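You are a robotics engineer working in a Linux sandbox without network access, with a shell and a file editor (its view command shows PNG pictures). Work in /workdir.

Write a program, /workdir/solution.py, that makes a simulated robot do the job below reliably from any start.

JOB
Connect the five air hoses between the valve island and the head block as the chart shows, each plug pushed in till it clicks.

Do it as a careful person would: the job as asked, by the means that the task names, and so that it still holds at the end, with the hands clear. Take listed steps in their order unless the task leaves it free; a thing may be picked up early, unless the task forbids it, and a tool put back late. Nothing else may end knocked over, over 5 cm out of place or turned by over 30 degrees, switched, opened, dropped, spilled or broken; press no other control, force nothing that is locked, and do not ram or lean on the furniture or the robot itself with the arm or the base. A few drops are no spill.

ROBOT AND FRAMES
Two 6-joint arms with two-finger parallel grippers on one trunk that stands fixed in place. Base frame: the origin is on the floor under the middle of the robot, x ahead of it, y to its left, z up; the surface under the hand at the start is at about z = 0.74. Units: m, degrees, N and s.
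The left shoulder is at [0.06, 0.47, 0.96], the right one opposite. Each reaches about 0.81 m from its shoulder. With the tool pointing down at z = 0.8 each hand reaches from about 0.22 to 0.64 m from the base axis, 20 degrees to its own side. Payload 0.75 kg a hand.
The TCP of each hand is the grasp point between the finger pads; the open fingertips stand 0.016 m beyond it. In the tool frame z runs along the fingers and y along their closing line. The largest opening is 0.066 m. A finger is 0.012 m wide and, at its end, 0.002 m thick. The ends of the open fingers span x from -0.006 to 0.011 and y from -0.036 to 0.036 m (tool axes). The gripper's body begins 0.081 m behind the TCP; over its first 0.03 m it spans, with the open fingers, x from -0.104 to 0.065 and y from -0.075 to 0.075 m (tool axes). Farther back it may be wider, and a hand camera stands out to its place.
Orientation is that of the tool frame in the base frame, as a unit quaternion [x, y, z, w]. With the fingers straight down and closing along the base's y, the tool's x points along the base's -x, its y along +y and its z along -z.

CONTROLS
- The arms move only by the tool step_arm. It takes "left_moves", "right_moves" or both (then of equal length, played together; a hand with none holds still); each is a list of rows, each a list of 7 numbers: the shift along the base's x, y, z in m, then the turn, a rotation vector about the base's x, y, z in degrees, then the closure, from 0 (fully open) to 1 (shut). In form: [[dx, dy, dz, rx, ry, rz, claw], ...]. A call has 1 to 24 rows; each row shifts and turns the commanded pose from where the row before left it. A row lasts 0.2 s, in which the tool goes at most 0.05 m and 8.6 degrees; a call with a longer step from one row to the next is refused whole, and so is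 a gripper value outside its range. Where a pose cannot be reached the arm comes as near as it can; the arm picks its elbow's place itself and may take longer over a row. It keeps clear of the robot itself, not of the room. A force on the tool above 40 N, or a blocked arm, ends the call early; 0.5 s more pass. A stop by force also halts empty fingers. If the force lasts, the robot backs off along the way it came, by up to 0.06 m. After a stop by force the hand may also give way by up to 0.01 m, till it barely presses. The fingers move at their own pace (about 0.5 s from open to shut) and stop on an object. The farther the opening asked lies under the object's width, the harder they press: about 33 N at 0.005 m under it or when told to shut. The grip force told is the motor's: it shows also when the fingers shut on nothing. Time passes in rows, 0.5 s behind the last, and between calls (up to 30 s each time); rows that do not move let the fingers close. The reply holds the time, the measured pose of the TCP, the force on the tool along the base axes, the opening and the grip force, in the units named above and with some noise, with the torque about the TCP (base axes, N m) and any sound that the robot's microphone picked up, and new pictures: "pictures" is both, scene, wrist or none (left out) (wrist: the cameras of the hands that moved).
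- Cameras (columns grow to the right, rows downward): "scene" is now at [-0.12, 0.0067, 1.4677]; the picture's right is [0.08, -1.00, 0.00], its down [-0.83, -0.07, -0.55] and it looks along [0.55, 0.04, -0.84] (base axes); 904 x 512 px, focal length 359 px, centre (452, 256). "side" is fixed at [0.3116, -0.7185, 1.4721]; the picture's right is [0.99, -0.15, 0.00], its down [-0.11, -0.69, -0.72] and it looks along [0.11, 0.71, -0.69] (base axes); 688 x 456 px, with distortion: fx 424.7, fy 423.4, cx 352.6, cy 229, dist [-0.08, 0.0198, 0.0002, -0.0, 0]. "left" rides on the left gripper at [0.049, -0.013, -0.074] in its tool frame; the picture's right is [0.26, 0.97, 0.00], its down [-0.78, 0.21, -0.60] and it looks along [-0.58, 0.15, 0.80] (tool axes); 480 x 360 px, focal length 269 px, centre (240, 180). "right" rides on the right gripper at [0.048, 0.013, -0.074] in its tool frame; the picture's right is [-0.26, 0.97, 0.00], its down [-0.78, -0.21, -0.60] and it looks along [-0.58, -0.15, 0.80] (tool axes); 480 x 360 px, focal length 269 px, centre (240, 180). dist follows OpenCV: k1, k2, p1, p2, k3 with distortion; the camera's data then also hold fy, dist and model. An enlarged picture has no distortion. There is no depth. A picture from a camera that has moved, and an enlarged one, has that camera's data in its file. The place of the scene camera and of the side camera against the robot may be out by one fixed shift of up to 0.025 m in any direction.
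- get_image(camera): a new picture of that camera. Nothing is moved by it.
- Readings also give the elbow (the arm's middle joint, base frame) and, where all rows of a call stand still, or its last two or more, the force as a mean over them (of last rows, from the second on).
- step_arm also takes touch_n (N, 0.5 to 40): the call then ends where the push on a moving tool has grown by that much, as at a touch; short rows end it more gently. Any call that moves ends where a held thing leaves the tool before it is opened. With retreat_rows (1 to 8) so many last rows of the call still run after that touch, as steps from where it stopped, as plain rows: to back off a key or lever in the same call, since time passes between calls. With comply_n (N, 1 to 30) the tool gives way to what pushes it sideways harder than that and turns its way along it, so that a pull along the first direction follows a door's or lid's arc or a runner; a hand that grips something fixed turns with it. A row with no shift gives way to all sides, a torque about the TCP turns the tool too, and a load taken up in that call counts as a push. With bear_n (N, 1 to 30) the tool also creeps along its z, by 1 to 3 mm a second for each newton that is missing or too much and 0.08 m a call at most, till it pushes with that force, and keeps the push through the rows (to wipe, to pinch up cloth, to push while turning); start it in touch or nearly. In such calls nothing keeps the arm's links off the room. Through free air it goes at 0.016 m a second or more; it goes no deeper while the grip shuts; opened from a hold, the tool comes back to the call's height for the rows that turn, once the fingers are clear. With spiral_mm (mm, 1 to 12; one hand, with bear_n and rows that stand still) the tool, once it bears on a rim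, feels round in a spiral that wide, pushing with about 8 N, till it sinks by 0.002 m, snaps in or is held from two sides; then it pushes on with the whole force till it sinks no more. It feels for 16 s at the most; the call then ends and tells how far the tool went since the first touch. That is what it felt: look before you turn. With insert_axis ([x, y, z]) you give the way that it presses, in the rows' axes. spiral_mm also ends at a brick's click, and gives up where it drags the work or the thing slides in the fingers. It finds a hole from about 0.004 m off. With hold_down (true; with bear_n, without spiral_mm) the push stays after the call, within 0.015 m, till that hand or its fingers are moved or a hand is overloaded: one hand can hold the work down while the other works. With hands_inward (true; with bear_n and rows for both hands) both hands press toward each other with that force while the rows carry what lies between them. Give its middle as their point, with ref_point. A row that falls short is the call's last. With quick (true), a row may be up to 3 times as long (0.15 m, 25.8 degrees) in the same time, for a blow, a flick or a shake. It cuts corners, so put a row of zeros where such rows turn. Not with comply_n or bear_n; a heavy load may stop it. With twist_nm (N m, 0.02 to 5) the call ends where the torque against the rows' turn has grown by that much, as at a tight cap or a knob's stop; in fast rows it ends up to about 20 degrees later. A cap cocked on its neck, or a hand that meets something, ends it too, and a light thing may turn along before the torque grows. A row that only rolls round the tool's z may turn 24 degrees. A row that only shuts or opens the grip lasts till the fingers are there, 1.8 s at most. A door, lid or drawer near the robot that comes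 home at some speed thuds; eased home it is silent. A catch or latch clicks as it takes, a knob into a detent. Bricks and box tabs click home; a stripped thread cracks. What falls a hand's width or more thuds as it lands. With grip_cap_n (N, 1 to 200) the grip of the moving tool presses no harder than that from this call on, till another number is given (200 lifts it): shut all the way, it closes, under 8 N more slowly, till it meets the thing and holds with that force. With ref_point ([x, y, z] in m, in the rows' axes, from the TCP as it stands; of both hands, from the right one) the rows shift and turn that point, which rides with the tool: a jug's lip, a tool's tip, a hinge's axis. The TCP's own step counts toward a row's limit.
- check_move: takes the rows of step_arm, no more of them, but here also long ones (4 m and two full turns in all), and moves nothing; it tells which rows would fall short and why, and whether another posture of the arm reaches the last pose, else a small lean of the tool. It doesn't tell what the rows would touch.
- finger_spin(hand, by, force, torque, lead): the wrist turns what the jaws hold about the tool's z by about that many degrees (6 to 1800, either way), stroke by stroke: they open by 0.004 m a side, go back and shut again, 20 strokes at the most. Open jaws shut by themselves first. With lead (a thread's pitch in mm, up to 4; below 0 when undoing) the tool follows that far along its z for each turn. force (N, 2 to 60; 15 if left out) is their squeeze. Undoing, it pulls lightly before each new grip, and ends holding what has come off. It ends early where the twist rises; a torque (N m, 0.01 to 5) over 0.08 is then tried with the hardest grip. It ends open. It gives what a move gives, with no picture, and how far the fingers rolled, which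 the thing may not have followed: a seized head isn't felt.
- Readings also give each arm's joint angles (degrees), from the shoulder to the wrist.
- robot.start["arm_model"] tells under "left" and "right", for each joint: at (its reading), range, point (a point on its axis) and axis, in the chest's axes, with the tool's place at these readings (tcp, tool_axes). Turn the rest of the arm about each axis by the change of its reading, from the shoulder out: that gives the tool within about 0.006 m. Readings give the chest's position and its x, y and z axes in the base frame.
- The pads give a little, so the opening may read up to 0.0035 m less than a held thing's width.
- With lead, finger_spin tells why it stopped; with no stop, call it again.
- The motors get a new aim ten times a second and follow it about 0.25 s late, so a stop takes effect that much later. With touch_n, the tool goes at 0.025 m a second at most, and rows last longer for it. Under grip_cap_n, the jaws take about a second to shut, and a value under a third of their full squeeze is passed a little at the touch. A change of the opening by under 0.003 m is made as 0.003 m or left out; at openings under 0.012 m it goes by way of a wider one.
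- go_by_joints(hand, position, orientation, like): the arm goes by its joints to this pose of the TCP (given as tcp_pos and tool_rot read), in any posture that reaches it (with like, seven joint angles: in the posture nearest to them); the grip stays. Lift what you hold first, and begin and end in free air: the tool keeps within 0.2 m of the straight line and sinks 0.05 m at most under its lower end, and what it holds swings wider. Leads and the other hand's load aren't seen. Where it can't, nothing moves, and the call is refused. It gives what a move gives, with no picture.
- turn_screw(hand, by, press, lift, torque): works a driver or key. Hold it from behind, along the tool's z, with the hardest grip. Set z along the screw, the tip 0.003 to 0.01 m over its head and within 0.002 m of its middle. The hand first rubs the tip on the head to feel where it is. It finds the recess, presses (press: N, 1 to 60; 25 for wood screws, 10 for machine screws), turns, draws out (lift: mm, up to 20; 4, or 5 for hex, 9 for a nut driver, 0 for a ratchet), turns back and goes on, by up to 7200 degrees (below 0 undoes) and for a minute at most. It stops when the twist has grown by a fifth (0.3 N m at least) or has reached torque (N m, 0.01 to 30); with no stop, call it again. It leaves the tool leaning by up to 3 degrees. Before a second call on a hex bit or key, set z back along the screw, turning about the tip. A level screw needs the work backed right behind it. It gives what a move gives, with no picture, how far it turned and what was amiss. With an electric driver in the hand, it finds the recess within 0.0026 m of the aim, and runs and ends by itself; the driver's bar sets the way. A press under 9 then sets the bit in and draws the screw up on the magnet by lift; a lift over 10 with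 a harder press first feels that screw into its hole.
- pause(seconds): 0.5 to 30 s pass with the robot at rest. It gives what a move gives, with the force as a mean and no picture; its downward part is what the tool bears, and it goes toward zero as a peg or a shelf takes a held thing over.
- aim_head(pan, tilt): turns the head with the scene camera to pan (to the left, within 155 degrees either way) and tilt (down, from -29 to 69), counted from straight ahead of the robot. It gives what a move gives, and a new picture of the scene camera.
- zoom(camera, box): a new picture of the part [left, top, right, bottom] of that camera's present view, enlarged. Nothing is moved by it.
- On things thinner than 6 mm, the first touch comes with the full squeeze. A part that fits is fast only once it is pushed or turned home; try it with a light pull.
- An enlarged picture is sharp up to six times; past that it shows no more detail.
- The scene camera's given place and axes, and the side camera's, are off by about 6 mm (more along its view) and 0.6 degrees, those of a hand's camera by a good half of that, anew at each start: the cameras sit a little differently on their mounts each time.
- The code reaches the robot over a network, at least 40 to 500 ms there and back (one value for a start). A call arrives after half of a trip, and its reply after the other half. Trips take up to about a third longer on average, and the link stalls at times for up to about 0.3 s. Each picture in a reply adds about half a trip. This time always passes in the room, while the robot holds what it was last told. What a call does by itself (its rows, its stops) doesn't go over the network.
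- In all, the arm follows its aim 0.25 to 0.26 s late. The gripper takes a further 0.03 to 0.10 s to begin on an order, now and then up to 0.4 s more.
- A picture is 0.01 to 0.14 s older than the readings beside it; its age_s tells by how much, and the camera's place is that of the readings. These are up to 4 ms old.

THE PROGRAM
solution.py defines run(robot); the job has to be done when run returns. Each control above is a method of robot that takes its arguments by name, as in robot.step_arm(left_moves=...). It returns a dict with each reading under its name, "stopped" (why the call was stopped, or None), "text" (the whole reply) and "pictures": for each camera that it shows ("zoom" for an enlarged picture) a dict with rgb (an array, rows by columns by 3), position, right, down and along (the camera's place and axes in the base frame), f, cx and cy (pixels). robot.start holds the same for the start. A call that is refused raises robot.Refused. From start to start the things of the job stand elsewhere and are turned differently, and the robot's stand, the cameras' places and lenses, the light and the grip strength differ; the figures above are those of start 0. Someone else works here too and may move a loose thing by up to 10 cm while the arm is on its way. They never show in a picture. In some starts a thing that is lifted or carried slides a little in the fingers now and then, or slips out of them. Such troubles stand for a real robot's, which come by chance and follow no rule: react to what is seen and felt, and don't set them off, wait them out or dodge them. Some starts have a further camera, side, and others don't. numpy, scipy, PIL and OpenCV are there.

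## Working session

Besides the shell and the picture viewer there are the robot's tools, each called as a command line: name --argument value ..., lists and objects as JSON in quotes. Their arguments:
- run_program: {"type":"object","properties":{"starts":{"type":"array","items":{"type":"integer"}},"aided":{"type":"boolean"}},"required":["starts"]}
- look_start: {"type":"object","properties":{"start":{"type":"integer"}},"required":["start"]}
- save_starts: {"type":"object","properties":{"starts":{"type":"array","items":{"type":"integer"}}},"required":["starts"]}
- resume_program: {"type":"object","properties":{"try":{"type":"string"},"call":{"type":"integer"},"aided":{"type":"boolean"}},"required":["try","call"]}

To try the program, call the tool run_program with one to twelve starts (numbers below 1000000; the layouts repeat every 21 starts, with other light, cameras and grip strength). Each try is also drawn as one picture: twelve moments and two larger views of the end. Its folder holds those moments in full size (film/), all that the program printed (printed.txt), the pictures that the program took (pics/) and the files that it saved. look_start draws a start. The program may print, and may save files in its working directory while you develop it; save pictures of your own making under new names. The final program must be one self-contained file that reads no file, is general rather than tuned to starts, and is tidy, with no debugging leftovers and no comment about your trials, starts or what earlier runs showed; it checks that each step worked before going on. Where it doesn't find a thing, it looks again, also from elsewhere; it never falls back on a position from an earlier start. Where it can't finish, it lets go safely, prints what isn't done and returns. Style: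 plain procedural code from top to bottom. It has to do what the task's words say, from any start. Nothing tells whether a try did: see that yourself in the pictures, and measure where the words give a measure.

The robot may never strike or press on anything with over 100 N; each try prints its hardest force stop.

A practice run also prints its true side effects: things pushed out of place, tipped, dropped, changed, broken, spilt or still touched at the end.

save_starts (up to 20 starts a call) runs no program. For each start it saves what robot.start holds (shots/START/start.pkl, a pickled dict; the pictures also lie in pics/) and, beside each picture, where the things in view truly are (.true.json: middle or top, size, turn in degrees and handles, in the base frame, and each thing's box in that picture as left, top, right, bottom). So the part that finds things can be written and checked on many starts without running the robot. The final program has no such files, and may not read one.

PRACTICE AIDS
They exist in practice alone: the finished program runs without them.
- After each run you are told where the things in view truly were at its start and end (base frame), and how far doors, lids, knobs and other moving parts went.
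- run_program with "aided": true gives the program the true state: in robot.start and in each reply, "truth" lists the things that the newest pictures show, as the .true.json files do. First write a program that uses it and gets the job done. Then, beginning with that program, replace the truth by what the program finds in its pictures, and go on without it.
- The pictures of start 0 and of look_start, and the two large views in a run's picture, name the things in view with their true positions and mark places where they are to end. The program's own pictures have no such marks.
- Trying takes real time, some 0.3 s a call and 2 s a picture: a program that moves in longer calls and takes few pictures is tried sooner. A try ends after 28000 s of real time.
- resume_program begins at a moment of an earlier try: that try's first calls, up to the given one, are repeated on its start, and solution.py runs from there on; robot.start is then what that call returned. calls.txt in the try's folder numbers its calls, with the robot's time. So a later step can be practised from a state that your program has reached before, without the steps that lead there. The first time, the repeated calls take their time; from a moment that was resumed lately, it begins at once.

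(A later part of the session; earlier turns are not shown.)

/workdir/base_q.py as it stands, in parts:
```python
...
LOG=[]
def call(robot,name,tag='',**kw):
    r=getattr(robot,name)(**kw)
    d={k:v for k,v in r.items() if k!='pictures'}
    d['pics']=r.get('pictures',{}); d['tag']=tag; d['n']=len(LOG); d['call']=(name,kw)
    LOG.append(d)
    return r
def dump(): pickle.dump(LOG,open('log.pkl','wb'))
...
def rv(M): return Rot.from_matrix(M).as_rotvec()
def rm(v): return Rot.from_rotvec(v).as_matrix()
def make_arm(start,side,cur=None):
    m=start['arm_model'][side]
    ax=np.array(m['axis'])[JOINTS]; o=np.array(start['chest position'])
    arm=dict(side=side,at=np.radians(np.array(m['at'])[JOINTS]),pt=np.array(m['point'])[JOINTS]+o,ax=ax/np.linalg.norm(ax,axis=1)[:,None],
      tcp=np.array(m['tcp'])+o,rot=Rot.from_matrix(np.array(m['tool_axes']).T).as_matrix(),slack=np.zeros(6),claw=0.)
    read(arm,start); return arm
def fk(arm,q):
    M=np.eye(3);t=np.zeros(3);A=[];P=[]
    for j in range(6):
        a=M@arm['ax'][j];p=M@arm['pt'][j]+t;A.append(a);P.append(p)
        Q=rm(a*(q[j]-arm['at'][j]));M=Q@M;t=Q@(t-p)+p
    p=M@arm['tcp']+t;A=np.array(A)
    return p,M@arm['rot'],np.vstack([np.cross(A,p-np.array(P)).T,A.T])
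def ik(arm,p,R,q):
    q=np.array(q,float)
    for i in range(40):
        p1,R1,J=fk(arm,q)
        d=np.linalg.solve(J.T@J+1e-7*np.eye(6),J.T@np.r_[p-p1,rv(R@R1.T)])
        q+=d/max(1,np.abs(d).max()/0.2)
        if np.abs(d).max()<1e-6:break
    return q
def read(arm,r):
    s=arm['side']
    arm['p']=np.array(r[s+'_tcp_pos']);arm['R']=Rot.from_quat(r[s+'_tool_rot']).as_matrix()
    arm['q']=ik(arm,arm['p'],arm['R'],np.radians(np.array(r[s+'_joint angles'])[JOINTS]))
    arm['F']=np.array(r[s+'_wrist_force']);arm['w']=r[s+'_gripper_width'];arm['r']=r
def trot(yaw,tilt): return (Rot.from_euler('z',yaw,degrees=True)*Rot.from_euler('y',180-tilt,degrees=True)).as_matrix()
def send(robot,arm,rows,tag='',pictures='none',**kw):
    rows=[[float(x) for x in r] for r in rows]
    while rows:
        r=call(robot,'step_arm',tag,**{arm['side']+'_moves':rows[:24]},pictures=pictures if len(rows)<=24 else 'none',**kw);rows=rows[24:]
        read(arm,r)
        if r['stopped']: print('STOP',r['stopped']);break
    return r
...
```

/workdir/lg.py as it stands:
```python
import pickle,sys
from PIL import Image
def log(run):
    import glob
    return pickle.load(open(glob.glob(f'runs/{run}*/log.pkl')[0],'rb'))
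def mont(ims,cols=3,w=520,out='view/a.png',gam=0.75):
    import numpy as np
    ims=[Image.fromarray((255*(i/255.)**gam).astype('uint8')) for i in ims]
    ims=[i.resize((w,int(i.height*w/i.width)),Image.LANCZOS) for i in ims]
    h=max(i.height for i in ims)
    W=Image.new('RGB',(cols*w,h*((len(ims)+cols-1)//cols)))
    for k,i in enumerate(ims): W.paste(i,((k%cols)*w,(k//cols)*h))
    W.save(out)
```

View /workdir/view/a.png

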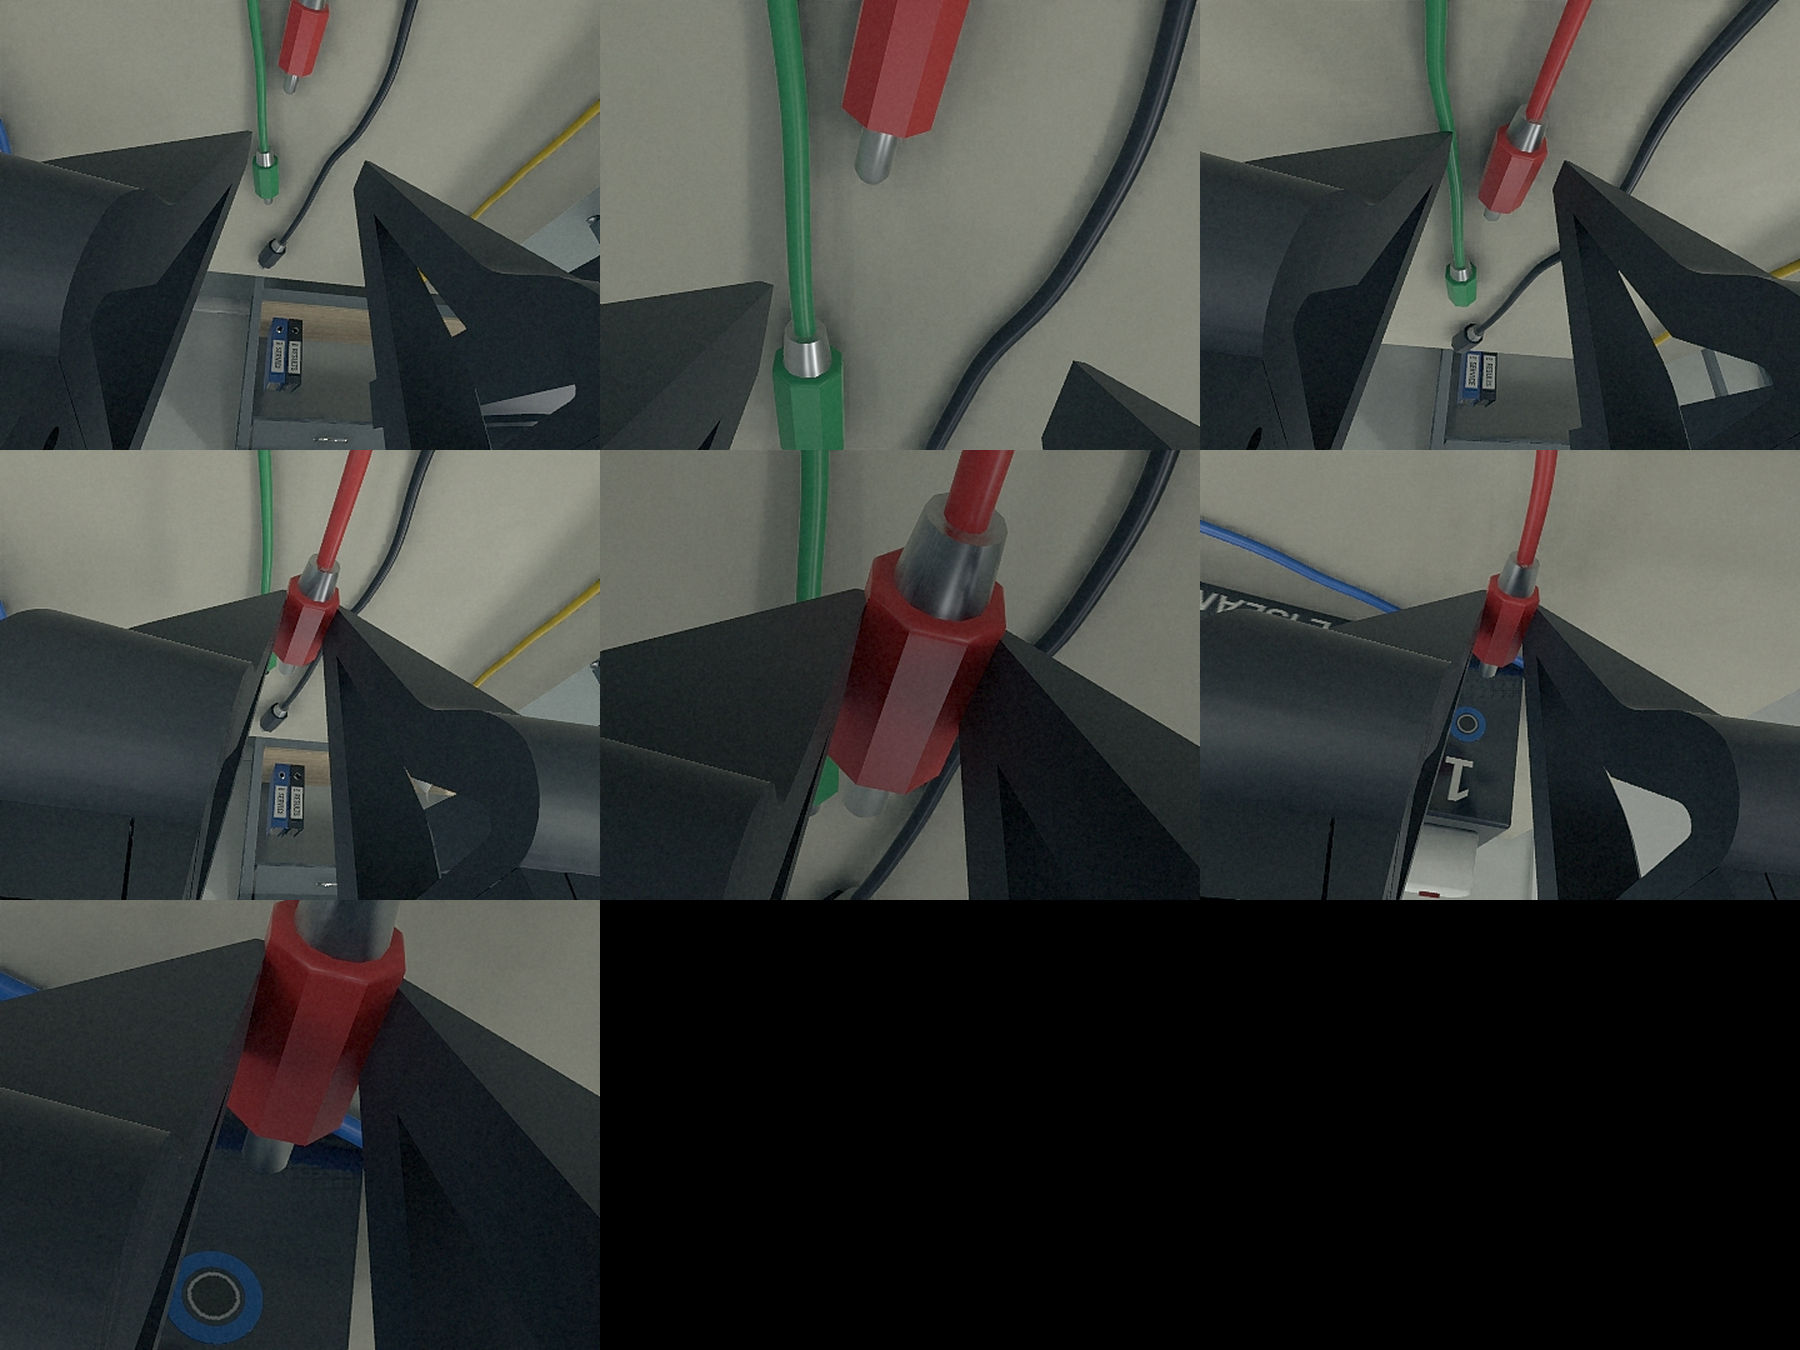

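```bash
cd /workdir && cat > exp.py <<'E'
def tr(r,name='red plug',near=None):
    T=[t for t in r.get('truth',[]) if t['name']==name]
    if not T: return None
    t=min(T,key=lambda t:np.linalg.norm(np.array(t['centre'])-near))
    return t['centre'],t['yaw'],t['tilt']
def extra(r):
    skip=('t:','left_','right_','chest','head pan','left joints','right joints')
    return [l for l in r['text'].split('\n') if not l.startswith(skip)]
def run(robot):
    LOG.append(dict(robot.start,n=0,tag='start'))
    print(list(robot.start.keys()))
    r=call(robot,'step_arm','x',left_moves=[[0,0,0,0,0,0,1]],pictures='none')
    p0=np.array([0.4668,0.1707,0.7894])
    try:
      for i in range(26):
        p=np.array(r['left_tcp_pos'])
        dx=0.006 if i<6 else 0.002
        c=np.clip((p0-p)*0.5,-dx*.4,dx*.4) if 1<i<8 else np.zeros(3)
        r=call(robot,'step_arm','x',left_moves=[[dx/2,c[1]/2,c[2]/2,0,0,0,1]]*2+[[0,0,0,0,0,0,1]],pictures='none')
        z=call(robot,'zoom','z',camera='left',box=[150,70,330,205]) if i>=3 else r
        print(i,r['left_tcp_pos'],r['left_wrist_force'],r['left_gripper_width'],tr(z,near=p),r['stopped'],extra(r))
        if r['left_wrist_force'][0]<-34 or r['stopped']: break
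    finally: dump()
E
cat base_q.py exp.py > solution.py
```

```text
(no output)
```

resume_program --try "004_start0" --call 69 --aided true

```text
start 0: the program ran to its end; ended at 147 s after 50 calls; force stops 0; side effects: ah red a is still touched; picture: runs/007_start0/film.png
truly, at the start (base frame, m): red hose middle [0.395, -0.145, 0.743]; red plug middle [0.379, 0.11, 0.747], turned -4.0 degrees; red plug middle [0.428, -0.4, 0.747], turned 9.0 degrees; blue hose middle [0.485, 0.017, 0.743]; blue plug middle [0.542, 0.267, 0.747], turned -13.0 degrees; blue plug middle [0.43, -0.234, 0.747], turned -18.0 degrees; yellow hose middle [0.243, 0.028, 0.743]; yellow plug middle [0.246, 0.285, 0.747], turned -1.0 degrees; yellow plug middle [0.239, -0.228, 0.747], turned -1.0 degrees; green hose middle [0.431, -0.064, 0.743]; green plug middle [0.384, 0.189, 0.747], turned 8.0 degrees; green plug middle [0.488, -0.314, 0.747], turned 13.0 degrees; black hose middle [0.334, 0.021, 0.743]; black plug middle [0.372, 0.275, 0.747], turned -16.0 degrees; black plug middle [0.298, -0.233, 0.747], turned -9.0 degrees
truly, at the end (base frame, m): red hose middle [0.408, -0.013, 0.744]; red plug middle [0.517, 0.17, 0.763], turned -28.0 degrees; red plug middle [0.405, -0.263, 0.747], turned 9.0 degrees; blue hose middle [0.485, 0.017, 0.743]; blue plug middle [0.542, 0.267, 0.747], turned -13.0 degrees; blue plug middle [0.43, -0.234, 0.747], turned -18.0 degrees; yellow hose middle [0.243, 0.028, 0.743]; yellow plug middle [0.246, 0.285, 0.747], turned -1.0 degrees; yellow plug middle [0.239, -0.228, 0.747], turned -1.0 degrees; green hose middle [0.427, -0.063, 0.743]; green plug middle [0.386, 0.191, 0.747], turned 5.0 degrees;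 green plug middle [0.488, -0.313, 0.747], turned 15.0 degrees; black hose middle [0.334, 0.021, 0.743]; black plug middle [0.372, 0.275, 0.747], turned -16.0 degrees; black plug middle [0.298, -0.233, 0.747], turned -9.0 degrees; splitter cube middle [0.505, -0.39, 0.752], turned -90.0 degrees
]
0 [0.4708, 0.1667, 0.7923] [-5.7, 4.0, 0.9] 0.0127 ([0.476, 0.171, 0.778], -75.0, 97) None []
1 [0.4769, 0.1673, 0.7924] [-6.0, 4.2, 1.2] 0.0127 ([0.482, 0.172, 0.778], -75.0, 97) None []
2 [0.4822, 0.1687, 0.7896] [-4.9, 3.5, 2.1] 0.0127 ([0.488, 0.173, 0.776], -75.0, 97) None []
3 [0.4873, 0.1696, 0.7901] [-5.2, 4.8, 2.1] 0.0127 ([0.493, 0.174, 0.776], -75.0, 97) None []
4 [0.4934, 0.1698, 0.7896] [-6.3, 3.9, 1.9] 0.0127 ([0.499, 0.174, 0.775], -75.0, 97) None []
5 [0.5007, 0.1705, 0.7895] [-5.9, 4.3, 2.2] 0.0127 ([0.506, 0.175, 0.775], -75.0, 97) None []
6 [0.5023, 0.1707, 0.7899] [-6.4, 4.8, 1.5] 0.0127 ([0.508, 0.175, 0.776], -75.0, 97) None []
7 [0.5025, 0.1708, 0.7899] [-9.0, 6.3, 3.1] 0.0127 ([0.508, 0.175, 0.776], -75.0, 97) None []
8 [0.5027, 0.1709, 0.7891] [-12.4, 7.0, 5.7] 0.0127 ([0.508, 0.175, 0.775], -72.0, 98) None []
9 [0.5032, 0.1705, 0.7873] [-14.0, 7.5, 4.7] 0.0127 ([0.508, 0.175, 0.774], -66.0, 101) None []
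10 [0.5035, 0.1705, 0.7858] [-13.7, 7.7, 4.9] 0.0127 ([0.508, 0.175, 0.773], -61.0, 104) None []
11 [0.5041, 0.1703, 0.7845] [-15.7, 8.3, 5.2] 0.0127 ([0.509, 0.175, 0.772], -57.0, 107) None []
12 [0.5045, 0.1704, 0.7834] [-15.5, 9.1, 3.9] 0.0127 ([0.509, 0.175, 0.771], -54.0, 109) None []
13 [0.5056, 0.1707, 0.7818] [-16.8, 9.5, 4.9] 0.0127 ([0.509, 0.175, 0.77], -48.0, 113) None []
14 [0.5062, 0.1705, 0.7811] [-17.9, 10.4, 4.2] 0.0127 ([0.51, 0.175, 0.769], -46.0, 115) None []
15 [0.5065, 0.1703, 0.7802] [-18.9, 9.5, 3.6] 0.0127 ([0.51, 0.175, 0.769], -44.0, 117) None []
16 [0.5076, 0.1705, 0.7791] [-19.8, 10.5, 3.8] 0.0127 ([0.511, 0.175, 0.768], -41.0, 120) None []
17 [0.5083, 0.1705, 0.7782] [-20.6, 10.9, 3.2] 0.0127 ([0.511, 0.175, 0.767], -40.0, 122) None []
18 [0.5093, 0.1705, 0.777] [-21.9, 11.5, 3.3] 0.0127 ([0.511, 0.174, 0.767], -38.0, 125) None []
19 [0.5099, 0.1704, 0.7763] [-23.2, 12.6, 3.5] 0.0127 ([0.512, 0.174, 0.766], -36.0, 127) None []
20 [0.5113, 0.1705, 0.775] [-24.6, 12.5, 2.7] 0.0127 ([0.513, 0.174, 0.765], -34.0, 131) None []
21 [0.5125, 0.1699, 0.7737] [-24.1, 13.5, 2.8] 0.0127 ([0.513, 0.174, 0.764], -32.0, 135) None []
22 [0.5138, 0.1694, 0.773] [-25.1, 13.2, 2.9] 0.0127 ([0.514, 0.173, 0.764], -31.0, 139) None []
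23 [0.515, 0.1685, 0.7725] [-24.9, 13.4, 2.2] 0.0127 ([0.515, 0.173, 0.763], -29.0, 142) None []
24 [0.5159, 0.1684, 0.7719] [-25.8, 13.7, 3.0] 0.0127 ([0.516, 0.172, 0.763], -29.0, 144) None []
25 [0.5173, 0.1666, 0.7725] [-25.9, 13.3, 2.6] 0.0127 ([0.517, 0.17, 0.763], -28.0, 148) None []
```

```bash
cd /workdir && cat > t1.py <<'E'
from lg import *
L=log('007')
Z=[e for e in L if e['tag']=='z']
mont([Z[i]['pics']['zoom']['rgb'] for i in (0,1,2,3,4,5,7,10,14)],3,520,gam=.6)
E
python3 t1.py
```

```text
(no output)
```

View /workdir/view/a.png

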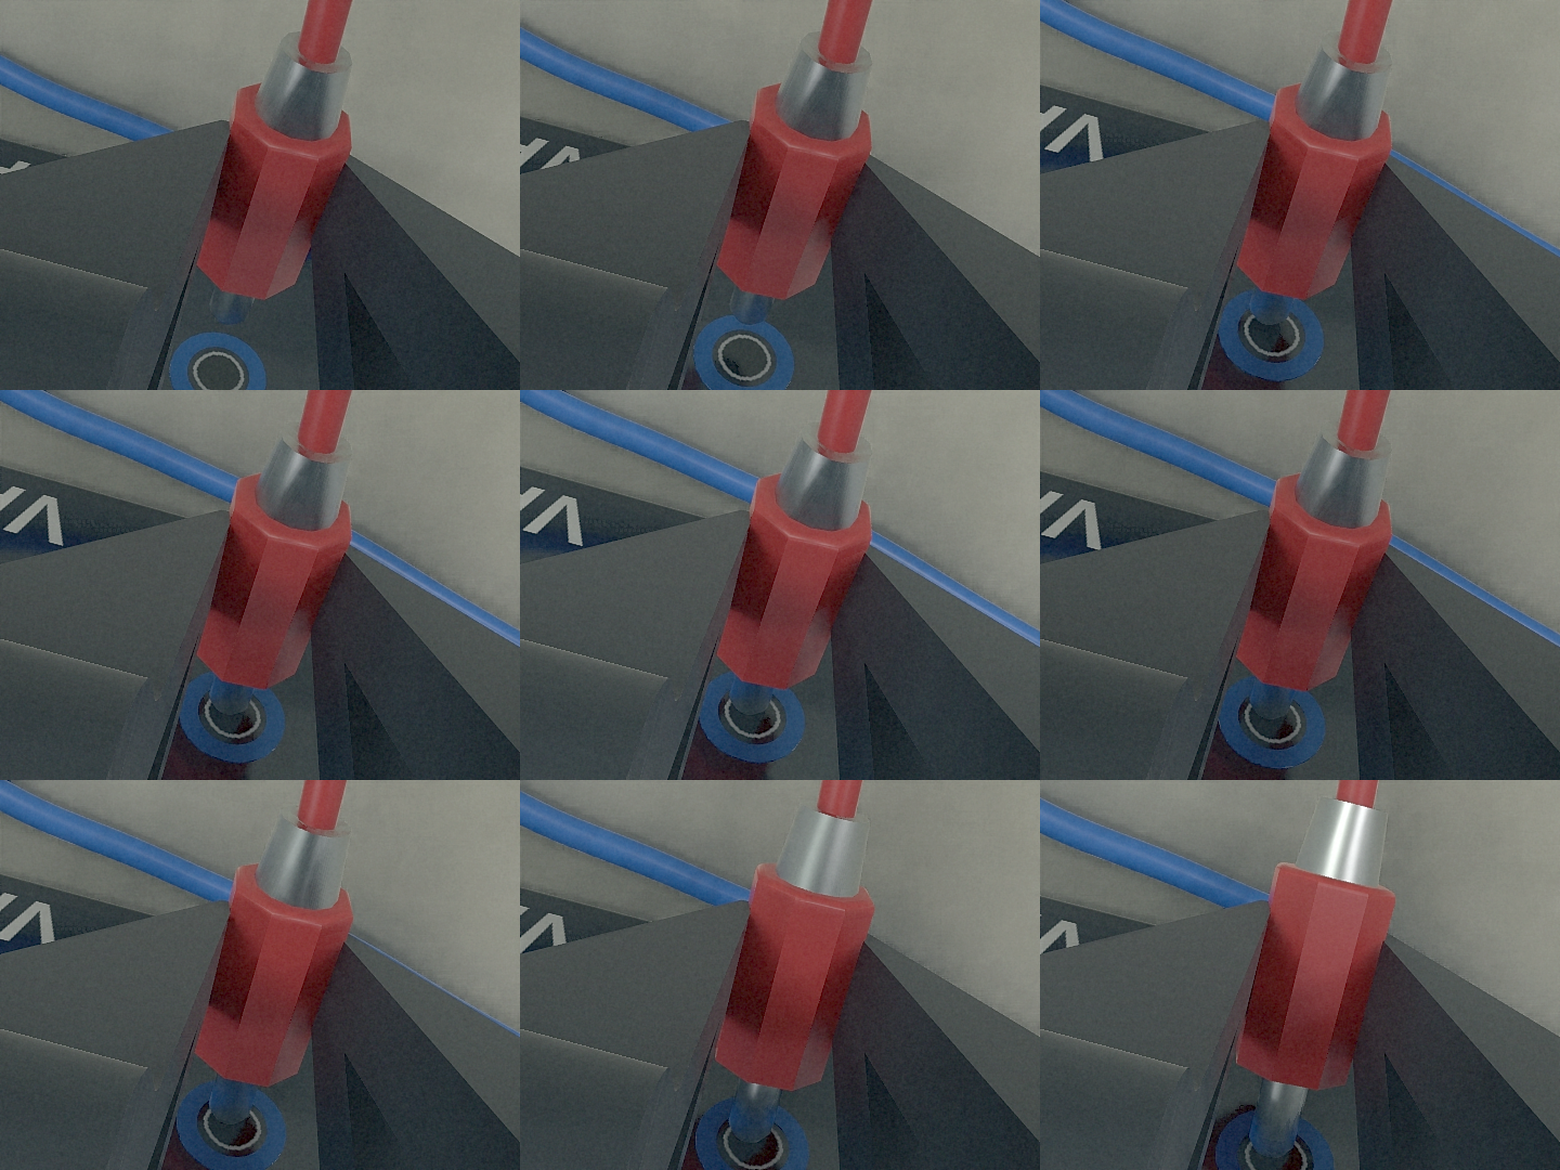

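```bash
cd /workdir && cat > t2.py <<'E'
from lg import *
from base_q import *
def series(L,side,start):
    arm=make_arm(start,side)
    pc=arm['p'].copy();Rc=arm['R'].copy();qc=arm['q'].copy();out=[]
    for e in L:
        if 'call' not in e or e['call'][0]!='step_arm':continue
        rows=e['call'][1].get(side+'_moves')
        if rows is None: continue
        for r in rows:
            pc=pc+r[:3];Rc=rm(np.radians(r[3:6]))@Rc
        read(arm,e);qc=ik(arm,pc,Rc,arm['q'])
        J=fk(arm,arm['q'])[2]
        tau=J.T@np.r_[e[side+'_wrist_force'],e[side+'_torque']]
        out.append((np.degrees(qc-arm['q']),tau,arm['q'],e['tag']))
    return out
L4=log('004');L7=log('007')
S=series(L4[:70]+L7[1:],'left',L4[0])
for s in S[-34::2]: print(s[3],s[0].round(2),s[1].round(2))
E_=np.array([s[0] for s in S[-27:]]);T=np.array([s[1] for s in S[-27:]])
for j in range(6):
    k,b=np.polyfit(np.radians(E_[:,j]),T[:,j],1);print(j,round(k,1),round(b,2),np.std(T[:,j]-k*np.radians(E_[:,j])-b).round(3))
print()
E_=np.array([s[0] for s in S]);T=np.array([s[1] for s in S])
for j in range(6):
    k,b=np.polyfit(np.radians(E_[:,j]),T[:,j],1);print(j,round(k,1),round(b,2),np.std(T[:,j]-k*np.radians(E_[:,j])-b).round(3))
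L5=log('005')
for side in ('left','right'):
  S=series(L5,side,L5[0])
  if len(S)<10: continue
  E_=np.array([s[0] for s in S]);T=np.array([s[1] for s in S]);print(side,len(S))
  for j in range(6):
    k,b=np.polyfit(np.radians(E_[:,j]),T[:,j],1);print(j,round(k,1),round(b,2),np.std(T[:,j]-k*np.radians(E_[:,j])-b).round(3),np.percentile(T[:,j],[5,95]).round(2),np.percentile(E_[:,j],[5,95]).round(2))
E
python3 t2.py
```

```text
down [-0.64  0.98 -0.25  1.32 -1.36 -0.26] [-0.28 -4.12  0.25 -0.37  2.16 -0.03]
lift [-0.34 -1.64 -0.43  1.21 -0.85 -1.23] [ 0.15  1.27  0.17  0.23 -0.57  0.09]
pre [ 0.25 -0.67 -0.56 -0.29  0.28  0.3 ] [ 0.35  0.76 -1.75 -0.09 -1.23 -0.03]
pre [ 0.3   0.51 -1.61  0.05  0.91 -0.25] [-0.28  0.32  1.94  0.19  1.04  0.07]
x [-0.17  0.84 -1.58 -0.1   0.79  0.04] [0.06 0.65 2.3  0.26 1.18 0.04]
x [-0.19  0.74 -1.64 -0.09  0.75 -0.1 ] [-0.04 -0.13  1.57  0.19  0.95  0.06]
x [-0.23  0.91 -1.88 -0.19  0.89  0.02] [0.18 0.16 2.06 0.24 1.17 0.04]
x [-0.13  0.9  -1.75 -0.27  0.79  0.09] [-0.26  0.49  2.4   0.17  1.38  0.05]
x [-0.34  1.11 -2.17 -0.42  0.45 -0.11] [ 0.46 -0.79  3.28  0.45  2.2   0.16]
x [-0.62  0.91 -2.44 -0.29  0.38 -0.29] [ 0.59 -0.06  4.07  0.58  2.5   0.13]
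x [-0.76  0.78 -2.6  -0.61  0.07 -0.09] [0.46 0.94 5.23 0.65 3.04 0.15]
x [-0.88  0.63 -2.72 -0.77 -0.17 -0.09] [0.57 1.27 6.09 0.75 3.52 0.16]
x [-1.03  0.65 -3.16 -0.73 -0.06 -0.33] [1.12 1.8  6.77 0.9  3.79 0.13]
x [-1.16  0.46 -3.1  -0.94 -0.57 -0.16] [1.28 2.51 7.71 1.01 4.25 0.13]
x [-1.26  0.41 -3.41 -0.94 -0.5  -0.19] [1.61 3.35 8.83 1.23 4.73 0.15]
x [-1.43  0.21 -3.39 -0.95 -0.6  -0.25] [1.48 3.5  9.09 1.17 4.96 0.1 ]
x [-1.58  0.21 -3.58 -1.08 -0.6  -0.22] [1.47 3.61 9.31 1.21 5.11 0.1 ]
0 -64.8 -0.17 0.23
1 -268.8 4.48 0.598
2 -224.9 -4.8 0.559
3 -61.1 0.03 0.117
4 -143.5 3.33 0.261
5 -11.3 0.08 0.031

0 -51.2 -0.06 0.467
1 -21.0 0.57 1.463
2 -152.9 -2.24 1.811
3 -24.1 0.23 0.289
4 -58.8 1.27 1.771
5 -4.9 0.03 0.071
left 93
0 19.7 -0.06 0.377 [-0.61  0.6 ] [-0.27  0.34]
1 -34.7 0.37 0.679 [-1.11  1.51] [-0.79  0.91]
2 -210.6 -4.57 0.668 [-2.1   2.43] [-1.85 -0.77]
3 27.4 0.04 0.134 [-0.22  0.25] [-0.27  0.18]
4 109.8 -1.59 0.941 [-1.52  1.45] [0.56 1.04]
5 -7.1 0.03 0.037 [-0.07  0.08] [-0.18  0.72]
```

```bash
cd /workdir && cat > exp.py <<'E'
def tr(r,name='red plug',near=None):
    T=[t for t in r.get('truth',[]) if t['name']==name]
    if not T: return None
    t=min(T,key=lambda t:np.linalg.norm(np.array(t['centre'])-near))
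    return t['centre'],t['yaw'],t['tilt']
def extra(r):
    skip=('t:','left_','right_','chest','head pan','left joints','right joints')
    return [l for l in r['text'].split('\n') if not l.startswith(skip)]
def run(robot):
    LOG.append(dict(robot.start,n=0,tag='start'))
    r=call(robot,'step_arm','x',left_moves=[[0,0,0,0,0,0,1]],pictures='none')
    p0=np.array([0.4668,0.1705,0.7922])
    try:
      for i in range(36):
        p=np.array(r['left_tcp_pos'])
        dx=0.006 if i<5 else 0.003
        c=np.clip((p0-p)*0.6,-dx*.4,dx*.4) if 1<i<8 else np.zeros(3)
        r=call(robot,'step_arm','x',left_moves=[[dx/2,c[1]/2,c[2]/2,0,0,0,1]]*2+[[0,0,0,0,0,0,1]],pictures='none')
        z=call(robot,'zoom','z',camera='left',box=[150,70,330,205]) if i>=5 else r
        t=tr(z,near=p)
        print(i,r['left_tcp_pos'],r['left_wrist_force'],r['left_gripper_width'],t,r['stopped'],extra(r))
        if r['left_wrist_force'][0]<-30 or r['stopped'] or (t and t[2]>112) or extra(r): break
    finally: dump()
E
cat base_q.py exp.py > solution.py
```

```text
(no output)
```

resume_program --try "004_start0" --call 69 --aided true

```text
start 0: the program ran to its end; ended at 121 s after 24 calls; force stops 0; side effects: ah red a is still touched; picture: runs/008_start0/film.png
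truly, at the start (base frame, m): red hose middle [0.395, -0.145, 0.743]; red plug middle [0.379, 0.11, 0.747], turned -4.0 degrees; red plug middle [0.428, -0.4, 0.747], turned 9.0 degrees; blue hose middle [0.485, 0.017, 0.743]; blue plug middle [0.542, 0.267, 0.747], turned -13.0 degrees; blue plug middle [0.43, -0.234, 0.747], turned -18.0 degrees; yellow hose middle [0.243, 0.028, 0.743]; yellow plug middle [0.246, 0.285, 0.747], turned -1.0 degrees; yellow plug middle [0.239, -0.228, 0.747], turned -1.0 degrees; green hose middle [0.431, -0.064, 0.743]; green plug middle [0.384, 0.189, 0.747], turned 8.0 degrees; green plug middle [0.488, -0.314, 0.747], turned 13.0 degrees; black hose middle [0.334, 0.021, 0.743]; black plug middle [0.372, 0.275, 0.747], turned -16.0 degrees; black plug middle [0.298, -0.233, 0.747], turned -9.0 degrees
truly, at the end (base frame, m): red hose middle [0.405, -0.014, 0.745]; red plug middle [0.512, 0.175, 0.771], turned -46.0 degrees; red plug middle [0.406, -0.264, 0.747], turned 9.0 degrees; blue hose middle [0.485, 0.017, 0.743]; blue plug middle [0.542, 0.267, 0.747], turned -13.0 degrees; blue plug middle [0.43, -0.234, 0.747], turned -18.0 degrees; yellow hose middle [0.243, 0.028, 0.743]; yellow plug middle [0.246, 0.285, 0.747], turned -1.0 degrees; yellow plug middle [0.239, -0.228, 0.747], turned -1.0 degrees; green hose middle [0.427, -0.063, 0.743]; green plug middle [0.386, 0.191, 0.747], turned 5.0 degrees; green plug middle [0.488, -0.313, 0.747], turned 15.0 degrees; black hose middle [0.334, 0.021, 0.743]; black plug middle [0.372, 0.275, 0.747], turned -16.0 degrees; black plug middle [0.298, -0.233, 0.747], turned -9.0 degrees; splitter cube middle [0.505, -0.39, 0.752], turned -90.0 degrees
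0 [0.4708, 0.1667, 0.7923] [-5.7, 3.9, 0.8] 0.0127 ([0.476, 0.171, 0.778], -75.0, 97) None []
1 [0.4766, 0.1675, 0.7924] [-6.1, 4.2, 1.2] 0.0127 ([0.482, 0.172, 0.778], -75.0, 97) None []
2 [0.4825, 0.169, 0.7915] [-5.0, 3.5, 2.1] 0.0127 ([0.488, 0.173, 0.778], -75.0, 97) None []
3 [0.4877, 0.1698, 0.7923] [-5.2, 4.9, 2.0] 0.0127 ([0.493, 0.174, 0.778], -75.0, 97) None []
4 [0.4939, 0.1702, 0.7915] [-6.8, 4.4, 2.5] 0.0127 ([0.5, 0.174, 0.777], -75.0, 97) None []
5 [0.4973, 0.1705, 0.7922] [-7.6, 4.2, 1.6] 0.0127 ([0.503, 0.175, 0.778], -75.0, 97) None []
6 [0.501, 0.1706, 0.7918] [-6.7, 4.1, 0.9] 0.0127 ([0.507, 0.175, 0.778], -75.0, 97) None []
7 [0.5031, 0.1708, 0.7924] [-6.5, 4.8, 2.4] 0.0127 ([0.509, 0.175, 0.778], -75.0, 97) None []
8 [0.5047, 0.1716, 0.7917] [-10.1, 6.5, 3.0] 0.0127 ([0.51, 0.176, 0.778], -75.0, 96) None []
9 [0.5055, 0.1716, 0.7912] [-12.6, 8.6, 5.5] 0.0127 ([0.511, 0.176, 0.777], -72.0, 98) None []
10 [0.5062, 0.1715, 0.7897] [-14.7, 8.0, 5.4] 0.0127 ([0.511, 0.176, 0.776], -66.0, 101) None []
11 [0.5071, 0.1715, 0.787] [-16.1, 9.5, 5.2] 0.0127 ([0.511, 0.176, 0.774], -58.0, 106) None []
12 [0.508, 0.1713, 0.7849] [-18.6, 10.3, 4.4] 0.0127 ([0.512, 0.175, 0.773], -52.0, 110) None []
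13 [0.509, 0.1713, 0.7826] [-20.5, 11.0, 4.4] 0.0127 ([0.512, 0.175, 0.771], -46.0, 115) None []
```

```bash
cd /workdir && cat > t1.py <<'E'
from lg import *
L=log('008')
Z=[e for e in L if e['tag']=='z']
mont([Z[i]['pics']['zoom']['rgb'][180:,80:320] for i in (1,2,3,4,6,8)],3,480,gam=.6)
E
python3 t1.py
```

```text
(no output)
```

View /workdir/view/a.png

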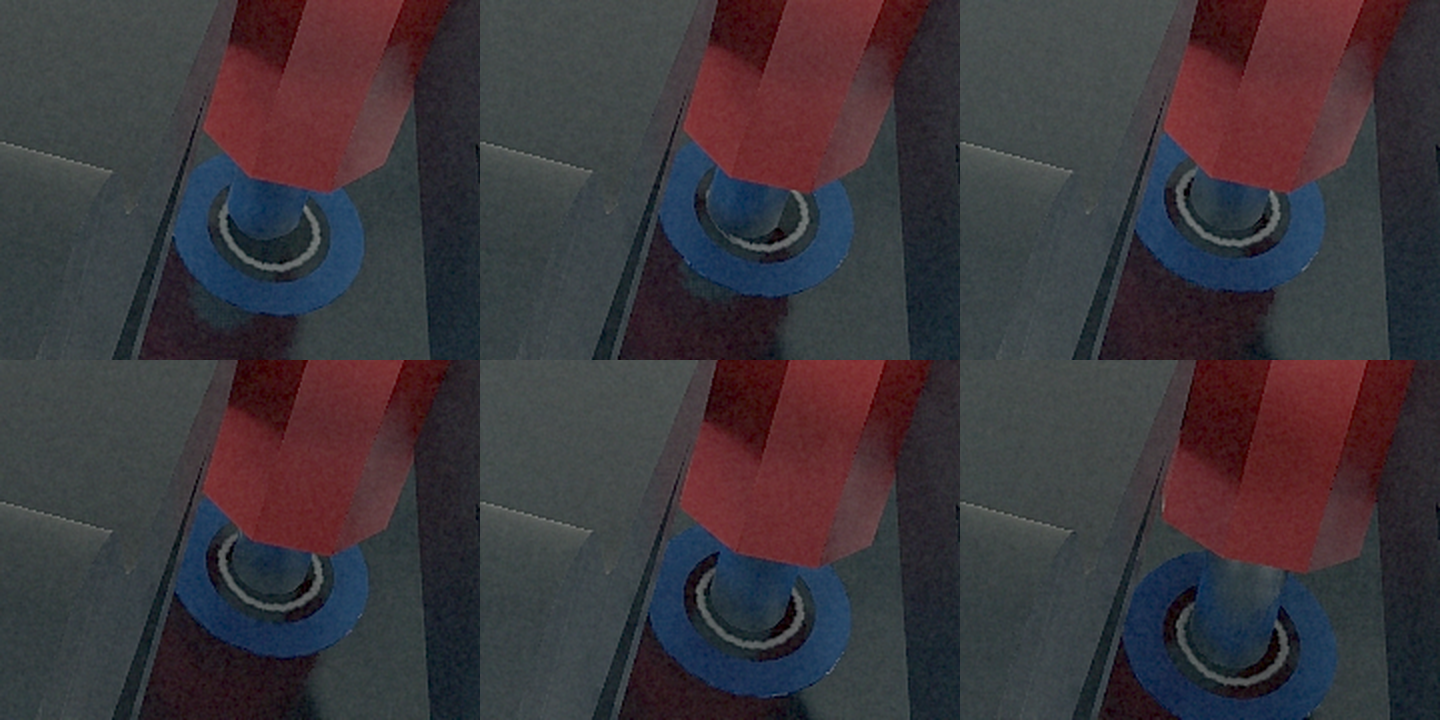

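```bash
cd /workdir && cat > exph.py <<'E'
def tr(r,name='red plug',near=None):
    T=[t for t in r.get('truth',[]) if t['name']==name]
    if not T: return None
    t=min(T,key=lambda t:np.linalg.norm(np.array(t['centre'])-near))
    return t['centre'],t['yaw'],t['tilt']
def extra(r):
    skip=('t:','left_','right_','chest','head pan','left joints','right joints')
    return [l for l in r['text'].split('\n') if not l.startswith(skip)]
STIFF=np.array([60,265,227,60,140,11.])
def drive(robot,arm,us,still=1,tag='',**kw):
    pc,Rc,_=fk(arm,arm['u']);rows=[]
    for u in us:
        p1,R1,_=fk(arm,u); d=np.r_[p1-pc,np.degrees(rv(R1@Rc.T))];pc,Rc=p1,R1
        m=int(np.ceil(max(np.linalg.norm(d[:3])/0.049,np.linalg.norm(d[3:])/8.4,1e-3)))
        rows+=[[*(d/m),arm['claw']]]*m
    arm['u']=np.array(us[-1])
    return send(robot,arm,rows+[[0]*6+[arm['claw']]]*still,tag,**kw)
def step(robot,arm,p,R,n=2,gain=1,**kw):
    dq=ik(arm,p,R,arm['q'])-arm['q']
    return drive(robot,arm,[arm['u']+gain*dq*i/n for i in range(1,n+1)],**kw)
def show(robot,arm,i,zoom=True):
    r=arm['r']
    z=call(robot,'zoom','z',camera=arm['side'],box=[150,70,330,205]) if zoom else r
    t=tr(z,near=arm['p'])
    print(i,(arm['p']*1000).round(1),np.degrees(rv(arm['R']@arm['R0'].T)).round(1),arm['F'],t,r['stopped'] or '',extra(r) or '')
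    return t
E
cat > exp.py <<'E'
def run(robot):
    LOG.append(dict(robot.start,n=0,tag='start'))
    a=make_arm(robot.start,'left');a['u']=a['q'].copy();a['claw']=1
    R=trot(0,13);a['R0']=R
    off=trot(0,20).T@np.array([0.027,0.004,-0.0114])
    hole=np.array([0.5023,0.1716,0.7920])+trot(0,20)@off
    P=lambda d: hole+[d,0,0]-R@off
    try:
      step(robot,a,P(-.05),R,n=4);show(robot,a,'b',0)
      for d in (-.032,-.022,-.014,-.008,-.004,0,.002,.004):
        step(robot,a,P(d),R);show(robot,a,d,0);print('   err',((a['p']-P(d))*1000).round(1))
      bias=a['u']-ik(a,P(.004),R,a['q'])
      for F in (2,4,6,8,10,13,16,19,22,25,28):
        d=(a['p']+a['R']@off-hole)[0]
        q=ik(a,P(d+.001),R,a['q']);J=fk(a,q)[2];f=np.array([F,0,0.])
        u=q+bias+J.T@np.r_[f,np.cross(R@off,f)]/STIFF
        r=drive(robot,a,[(a['u']+u)/2,u]);t=show(robot,a,F)
        if r['stopped'] or (t and abs(t[2]-90)>15) or extra(r): break
    finally: dump()
E
cat base_q.py exph.py exp.py > solution.py
```

```text
(no output)
```

resume_program --try "004_start0" --call 69 --aided true

```text
start 0: the program ran to its end; ended at 130 s after 31 calls; force stops 0; side effects: ah red a is still touched; picture: runs/009_start0/film.png
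truly, at the start (base frame, m): red hose middle [0.395, -0.145, 0.743]; red plug middle [0.379, 0.11, 0.747], turned -4.0 degrees; red plug middle [0.428, -0.4, 0.747], turned 9.0 degrees; blue hose middle [0.485, 0.017, 0.743]; blue plug middle [0.542, 0.267, 0.747], turned -13.0 degrees; blue plug middle [0.43, -0.234, 0.747], turned -18.0 degrees; yellow hose middle [0.243, 0.028, 0.743]; yellow plug middle [0.246, 0.285, 0.747], turned -1.0 degrees; yellow plug middle [0.239, -0.228, 0.747], turned -1.0 degrees; green hose middle [0.431, -0.064, 0.743]; green plug middle [0.384, 0.189, 0.747], turned 8.0 degrees; green plug middle [0.488, -0.314, 0.747], turned 13.0 degrees; black hose middle [0.334, 0.021, 0.743]; black plug middle [0.372, 0.275, 0.747], turned -16.0 degrees; black plug middle [0.298, -0.233, 0.747], turned -9.0 degrees
truly, at the end (base frame, m): red hose middle [0.404, -0.008, 0.762]; red plug middle [0.507, 0.174, 0.787], turned -132.0 degrees; red plug middle [0.404, -0.257, 0.747], turned 7.0 degrees; blue hose middle [0.485, 0.017, 0.743]; blue plug middle [0.542, 0.267, 0.747], turned -13.0 degrees; blue plug middle [0.43, -0.234, 0.747], turned -18.0 degrees; yellow hose middle [0.243, 0.028, 0.743]; yellow plug middle [0.246, 0.285, 0.747], turned -1.0 degrees; yellow plug middle [0.239, -0.228, 0.747], turned -1.0 degrees; green hose middle [0.427, -0.063, 0.743]; green plug middle [0.386, 0.191, 0.747], turned 5.0 degrees; green plug middle [0.488, -0.313, 0.747], turned 15.0 degrees; black hose middle [0.334, 0.021, 0.743]; black plug middle [0.372, 0.275, 0.747], turned -16.0 degrees; black plug middle [0.298, -0.233, 0.747], turned -9.0 degrees; splitter cube middle [0.505, -0.39, 0.752], turned -90.0 degrees
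b [449.2 169.  791.6] [ 0.3  0.3 -0.7] [-3.5  1.1 -0.2] ([0.453, 0.172, 0.777], -91.0, 89)  
-0.032 [473.9 171.2 801.3] [-0.4 -0.2  0.2] [-5.5  4.7  1.1] ([0.478, 0.174, 0.787], -89.0, 90)  
   err [ 2.  -0.4  6.1]
-0.022 [481.2 171.  795.2] [-0.1  0.   0.5] [-7.   4.7  1.7] ([0.485, 0.174, 0.781], -90.0, 90)  
   err [-0.7 -0.6 -0. ]
-0.014 [490.4 171.8 795.4] [-0.1  0.  -0.4] [-6.7  3.8  0.4] ([0.494, 0.174, 0.781], -90.0, 90)  
   err [0.5 0.2 0.2]
-0.008 [495.6 172.6 794.7] [-0.1  0.  -0.4] [-6.7  4.3  1.6] ([0.499, 0.175, 0.78], -90.0, 90)  
   err [-0.3  1.  -0.5]
-0.004 [499.6 171.5 795.1] [ 0.3 -0.1 -0.2] [-5.1  3.9  2.1] ([0.503, 0.174, 0.781], -90.0, 90)  
   err [-0.3 -0.1 -0.1]
0 [504.3 170.7 795.2] [ 0.1 -0.1  0.2] [-6.7  4.5  0.5] ([0.508, 0.173, 0.781], -90.0, 90)  
   err [ 0.4 -0.9 -0. ]
0.002 [504.2 170.2 794.6] [0.2 0.1 0.1] [-10.2   4.9   2. ] ([0.508, 0.173, 0.78], -90.0, 90)  
   err [-1.7 -1.4 -0.6]
0.004 [504.4 170.1 794.1] [-0.1  0.4 -0.1] [-7.3  2.1  2.9] ([0.508, 0.173, 0.78], -91.0, 89)  
   err [-3.5 -1.5 -1.1]
2 [504.4 170.1 794. ] [-0.2  0.4 -0.5] [-4.5 -0.8  2.9] ([0.508, 0.172, 0.78], -91.0, 89)  
4 [504.3 170.  793.7] [-0.3  0.5 -0.3] [-9.9  0.6  1.5] ([0.508, 0.172, 0.779], -91.0, 89)  
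6 [504.3 170.2 793.8] [-0.2  0.5 -0.5] [-14.    2.6   0.4] ([0.508, 0.172, 0.779], -91.0, 89)  
8 [504.4 170.2 793.7] [-0.2  0.5 -0.5] [-11.6  -1.    3.4] ([0.508, 0.172, 0.779], -91.0, 89)  
10 [504.4 170.2 793.7] [-0.2  0.5 -0.6] [-14.   -0.7   3. ] ([0.508, 0.172, 0.779], -91.0, 89)  
13 [504.5 170.3 793.6] [-0.2  0.5 -0.6] [-19.3   0.4   1.3] ([0.508, 0.173, 0.779], -91.0, 89)  
16 [504.5 170.4 793.6] [-0.2  0.5 -0.6] [-23.9   1.5   1. ] ([0.508, 0.173, 0.779], -92.0, 89)  
19 [504.5 170.6 793.7] [-0.   0.5 -0.6] [-27.5   0.8  -0.4] ([0.508, 0.173, 0.779], -92.0, 89)  
22 [505.3 170.8 793.7] [-0.   0.4 -0.8] [-22.8  -4.7  -0.2] ([0.508, 0.173, 0.779], -92.0, 89)  
25 [508.7 171.1 795.2] [-0.4  0.  -0.8] [-28.2  -1.   -0.4] ([0.508, 0.173, 0.781], -99.0, 86)  
STOP stopped in row 3 (left hand): the arm was blocked; the commanded pose is now the measured one
28 [519.3 173.8 801.6] [-0.9 -0.9  0. ] [ 4.9 -2.7  4.4] ([0.507, 0.174, 0.787], -132.0, 67) stopped in row 3 (left hand): the arm was blocked; the commanded pose is now the measured one ['stops so far: 1', 'stopped in row 3 (left hand): the arm was blocked; the commanded pose is now the measured one']
```

```bash
cd /workdir && sed -i 's/hole=np.array(\[0.5023,0.1716,0.7920\])/hole=np.array([0.5023,0.1735,0.7913])/; s/for F in (2,4,6,8,10,13,16,19,22,25,28)/for F in (2,4,6,8,10,12,14,16,18,20,20,20)/' exp.py && cat base_q.py exph.py exp.py > solution.py
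```

```text
(no output)
```

resume_program --try "004_start0" --call 69 --aided true

```text
start 0: the program ran to its end; ended at 124 s after 25 calls; force stops 0; side effects: ah red a is still touched; picture: runs/010_start0/film.png
truly, at the start (base frame, m): red hose middle [0.395, -0.145, 0.743]; red plug middle [0.379, 0.11, 0.747], turned -4.0 degrees; red plug middle [0.428, -0.4, 0.747], turned 9.0 degrees; blue hose middle [0.485, 0.017, 0.743]; blue plug middle [0.542, 0.267, 0.747], turned -13.0 degrees; blue plug middle [0.43, -0.234, 0.747], turned -18.0 degrees; yellow hose middle [0.243, 0.028, 0.743]; yellow plug middle [0.246, 0.285, 0.747], turned -1.0 degrees; yellow plug middle [0.239, -0.228, 0.747], turned -1.0 degrees; green hose middle [0.431, -0.064, 0.743]; green plug middle [0.384, 0.189, 0.747], turned 8.0 degrees; green plug middle [0.488, -0.314, 0.747], turned 13.0 degrees; black hose middle [0.334, 0.021, 0.743]; black plug middle [0.372, 0.275, 0.747], turned -16.0 degrees; black plug middle [0.298, -0.233, 0.747], turned -9.0 degrees
truly, at the end (base frame, m): red hose middle [0.408, -0.01, 0.751]; red plug middle [0.52, 0.176, 0.78], turned -90.0 degrees; red plug middle [0.405, -0.26, 0.747], turned 9.0 degrees; blue hose middle [0.485, 0.017, 0.743]; blue plug middle [0.542, 0.267, 0.747], turned -13.0 degrees; blue plug middle [0.43, -0.234, 0.747], turned -18.0 degrees; yellow hose middle [0.243, 0.028, 0.743]; yellow plug middle [0.246, 0.285, 0.747], turned -1.0 degrees; yellow plug middle [0.239, -0.228, 0.747], turned -1.0 degrees; green hose middle [0.427, -0.063, 0.743]; green plug middle [0.386, 0.191, 0.747], turned 5.0 degrees; green plug middle [0.488, -0.313, 0.747], turned 15.0 degrees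; black hose middle [0.334, 0.021, 0.743]; black plug middle [0.372, 0.275, 0.747], turned -16.0 degrees; black plug middle [0.298, -0.233, 0.747], turned -9.0 degrees; splitter cube middle [0.505, -0.39, 0.752], turned -90.0 degrees
b [449.5 171.1 790.5] [ 0.5  0.3 -0.6] [-3.2  0.9 -0.5] ([0.453, 0.174, 0.776], -91.0, 89)  
-0.032 [473.6 173.1 801.2] [-0.6 -0.4  0.2] [-5.3  4.8  1.2] ([0.477, 0.176, 0.787], -89.0, 90)  
   err [ 1.7 -0.4  6.7]
-0.022 [481.9 173.4 794.3] [-0.3  0.3  0.2] [-7.1  4.8  1.7] ([0.486, 0.176, 0.78], -90.0, 89)  
   err [ 0.  -0.1 -0.2]
-0.014 [489.4 172.4 794.7] [ 0.1 -0.2 -0.2] [-6.6  3.8  0.4] ([0.493, 0.175, 0.781], -90.0, 90)  
   err [-0.5 -1.1  0.2]
-0.008 [495.7 175.2 794.1] [ 0.  -0.2 -0.1] [-6.6  4.3  1.6] ([0.5, 0.178, 0.78], -90.0, 90)  
   err [-0.2  1.7 -0.4]
-0.004 [500.  172.9 794.4] [-0.   0.4  0.3] [-6.3  4.1  1.7] ([0.504, 0.176, 0.78], -91.0, 89)  
   err [ 0.1 -0.6 -0.1]
0 [504.  172.8 794.6] [0.2 0.1 0. ] [-5.8  3.9  0.6] ([0.508, 0.175, 0.78], -90.0, 90)  
   err [ 0.1 -0.7  0.1]
0.002 [505.3 173.2 794.4] [0.1 0.  0. ] [-5.5  3.3  1.5] ([0.509, 0.176, 0.78], -90.0, 90)  
   err [-0.6 -0.3 -0.1]
0.004 [506.4 173.4 794.4] [0.2 0.  0. ] [-9.6  5.8  3.7] ([0.51, 0.176, 0.78], -90.0, 90)  
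   err [-1.5 -0.1 -0.1]
2 [507.3 173.7 794.5] [-0.2  0.1 -0.4] [-7.8  2.7  2.9] ([0.511, 0.176, 0.78], -91.0, 90)  
4 [507.8 173.7 794.6] [-0.1  0.1 -0.4] [-12.1   4.5   2.7] ([0.512, 0.176, 0.78], -91.0, 89)  
6 [510.2 173.6 794.1] [-0.4 -0.2 -0.4] [-7.9 -0.7  1.4] ([0.514, 0.176, 0.78], -90.0, 90)  
8 [510.6 173.7 794.2] [-0.2 -0.1 -0.6] [-15.3   1.9   1.7] ([0.514, 0.176, 0.78], -91.0, 90)  
10 [511.3 173.6 794.2] [-0.2  0.  -0.6] [-19.    4.5   1.9] ([0.515, 0.176, 0.78], -91.0, 90)  
12 [511.6 173.7 794.2] [-0.2  0.  -0.6] [-21.2   2.7   2.3] ([0.515, 0.176, 0.78], -91.0, 90)  
14 [512.  173.9 794.3] [-0.2  0.  -0.6] [-19.7   1.9   1.5] ([0.516, 0.176, 0.78], -91.0, 90)  
16 [515.8 174.  794.5] [-0.7 -0.6 -0.5] [-17.4  -0.7  -1.6] ([0.52, 0.176, 0.78], -90.0, 90)  ['heard: snap']
```

```bash
cd /workdir && cat > t1.py <<'E'
from lg import *
L=log('006_start27')
M=log('006_start29')
ims=[L[3]['pics']['zoom']['rgb'],L[4]['pics']['zoom']['rgb'],L[5]['pics']['zoom']['rgb'],M[5]['pics']['zoom']['rgb']]
print([i.shape for i in ims])
mont(ims,2,900,gam=.8)
ims=[X[i]['pics'][s]['rgb'] for X in (L,M) for i in (6,7) for s in ('left','right')]
mont(ims,4,480,out='view/b.png',gam=.8)
E
python3 t1.py
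```

```text
[(512, 904, 3), (512, 904, 3), (512, 904, 3), (512, 904, 3)]
```

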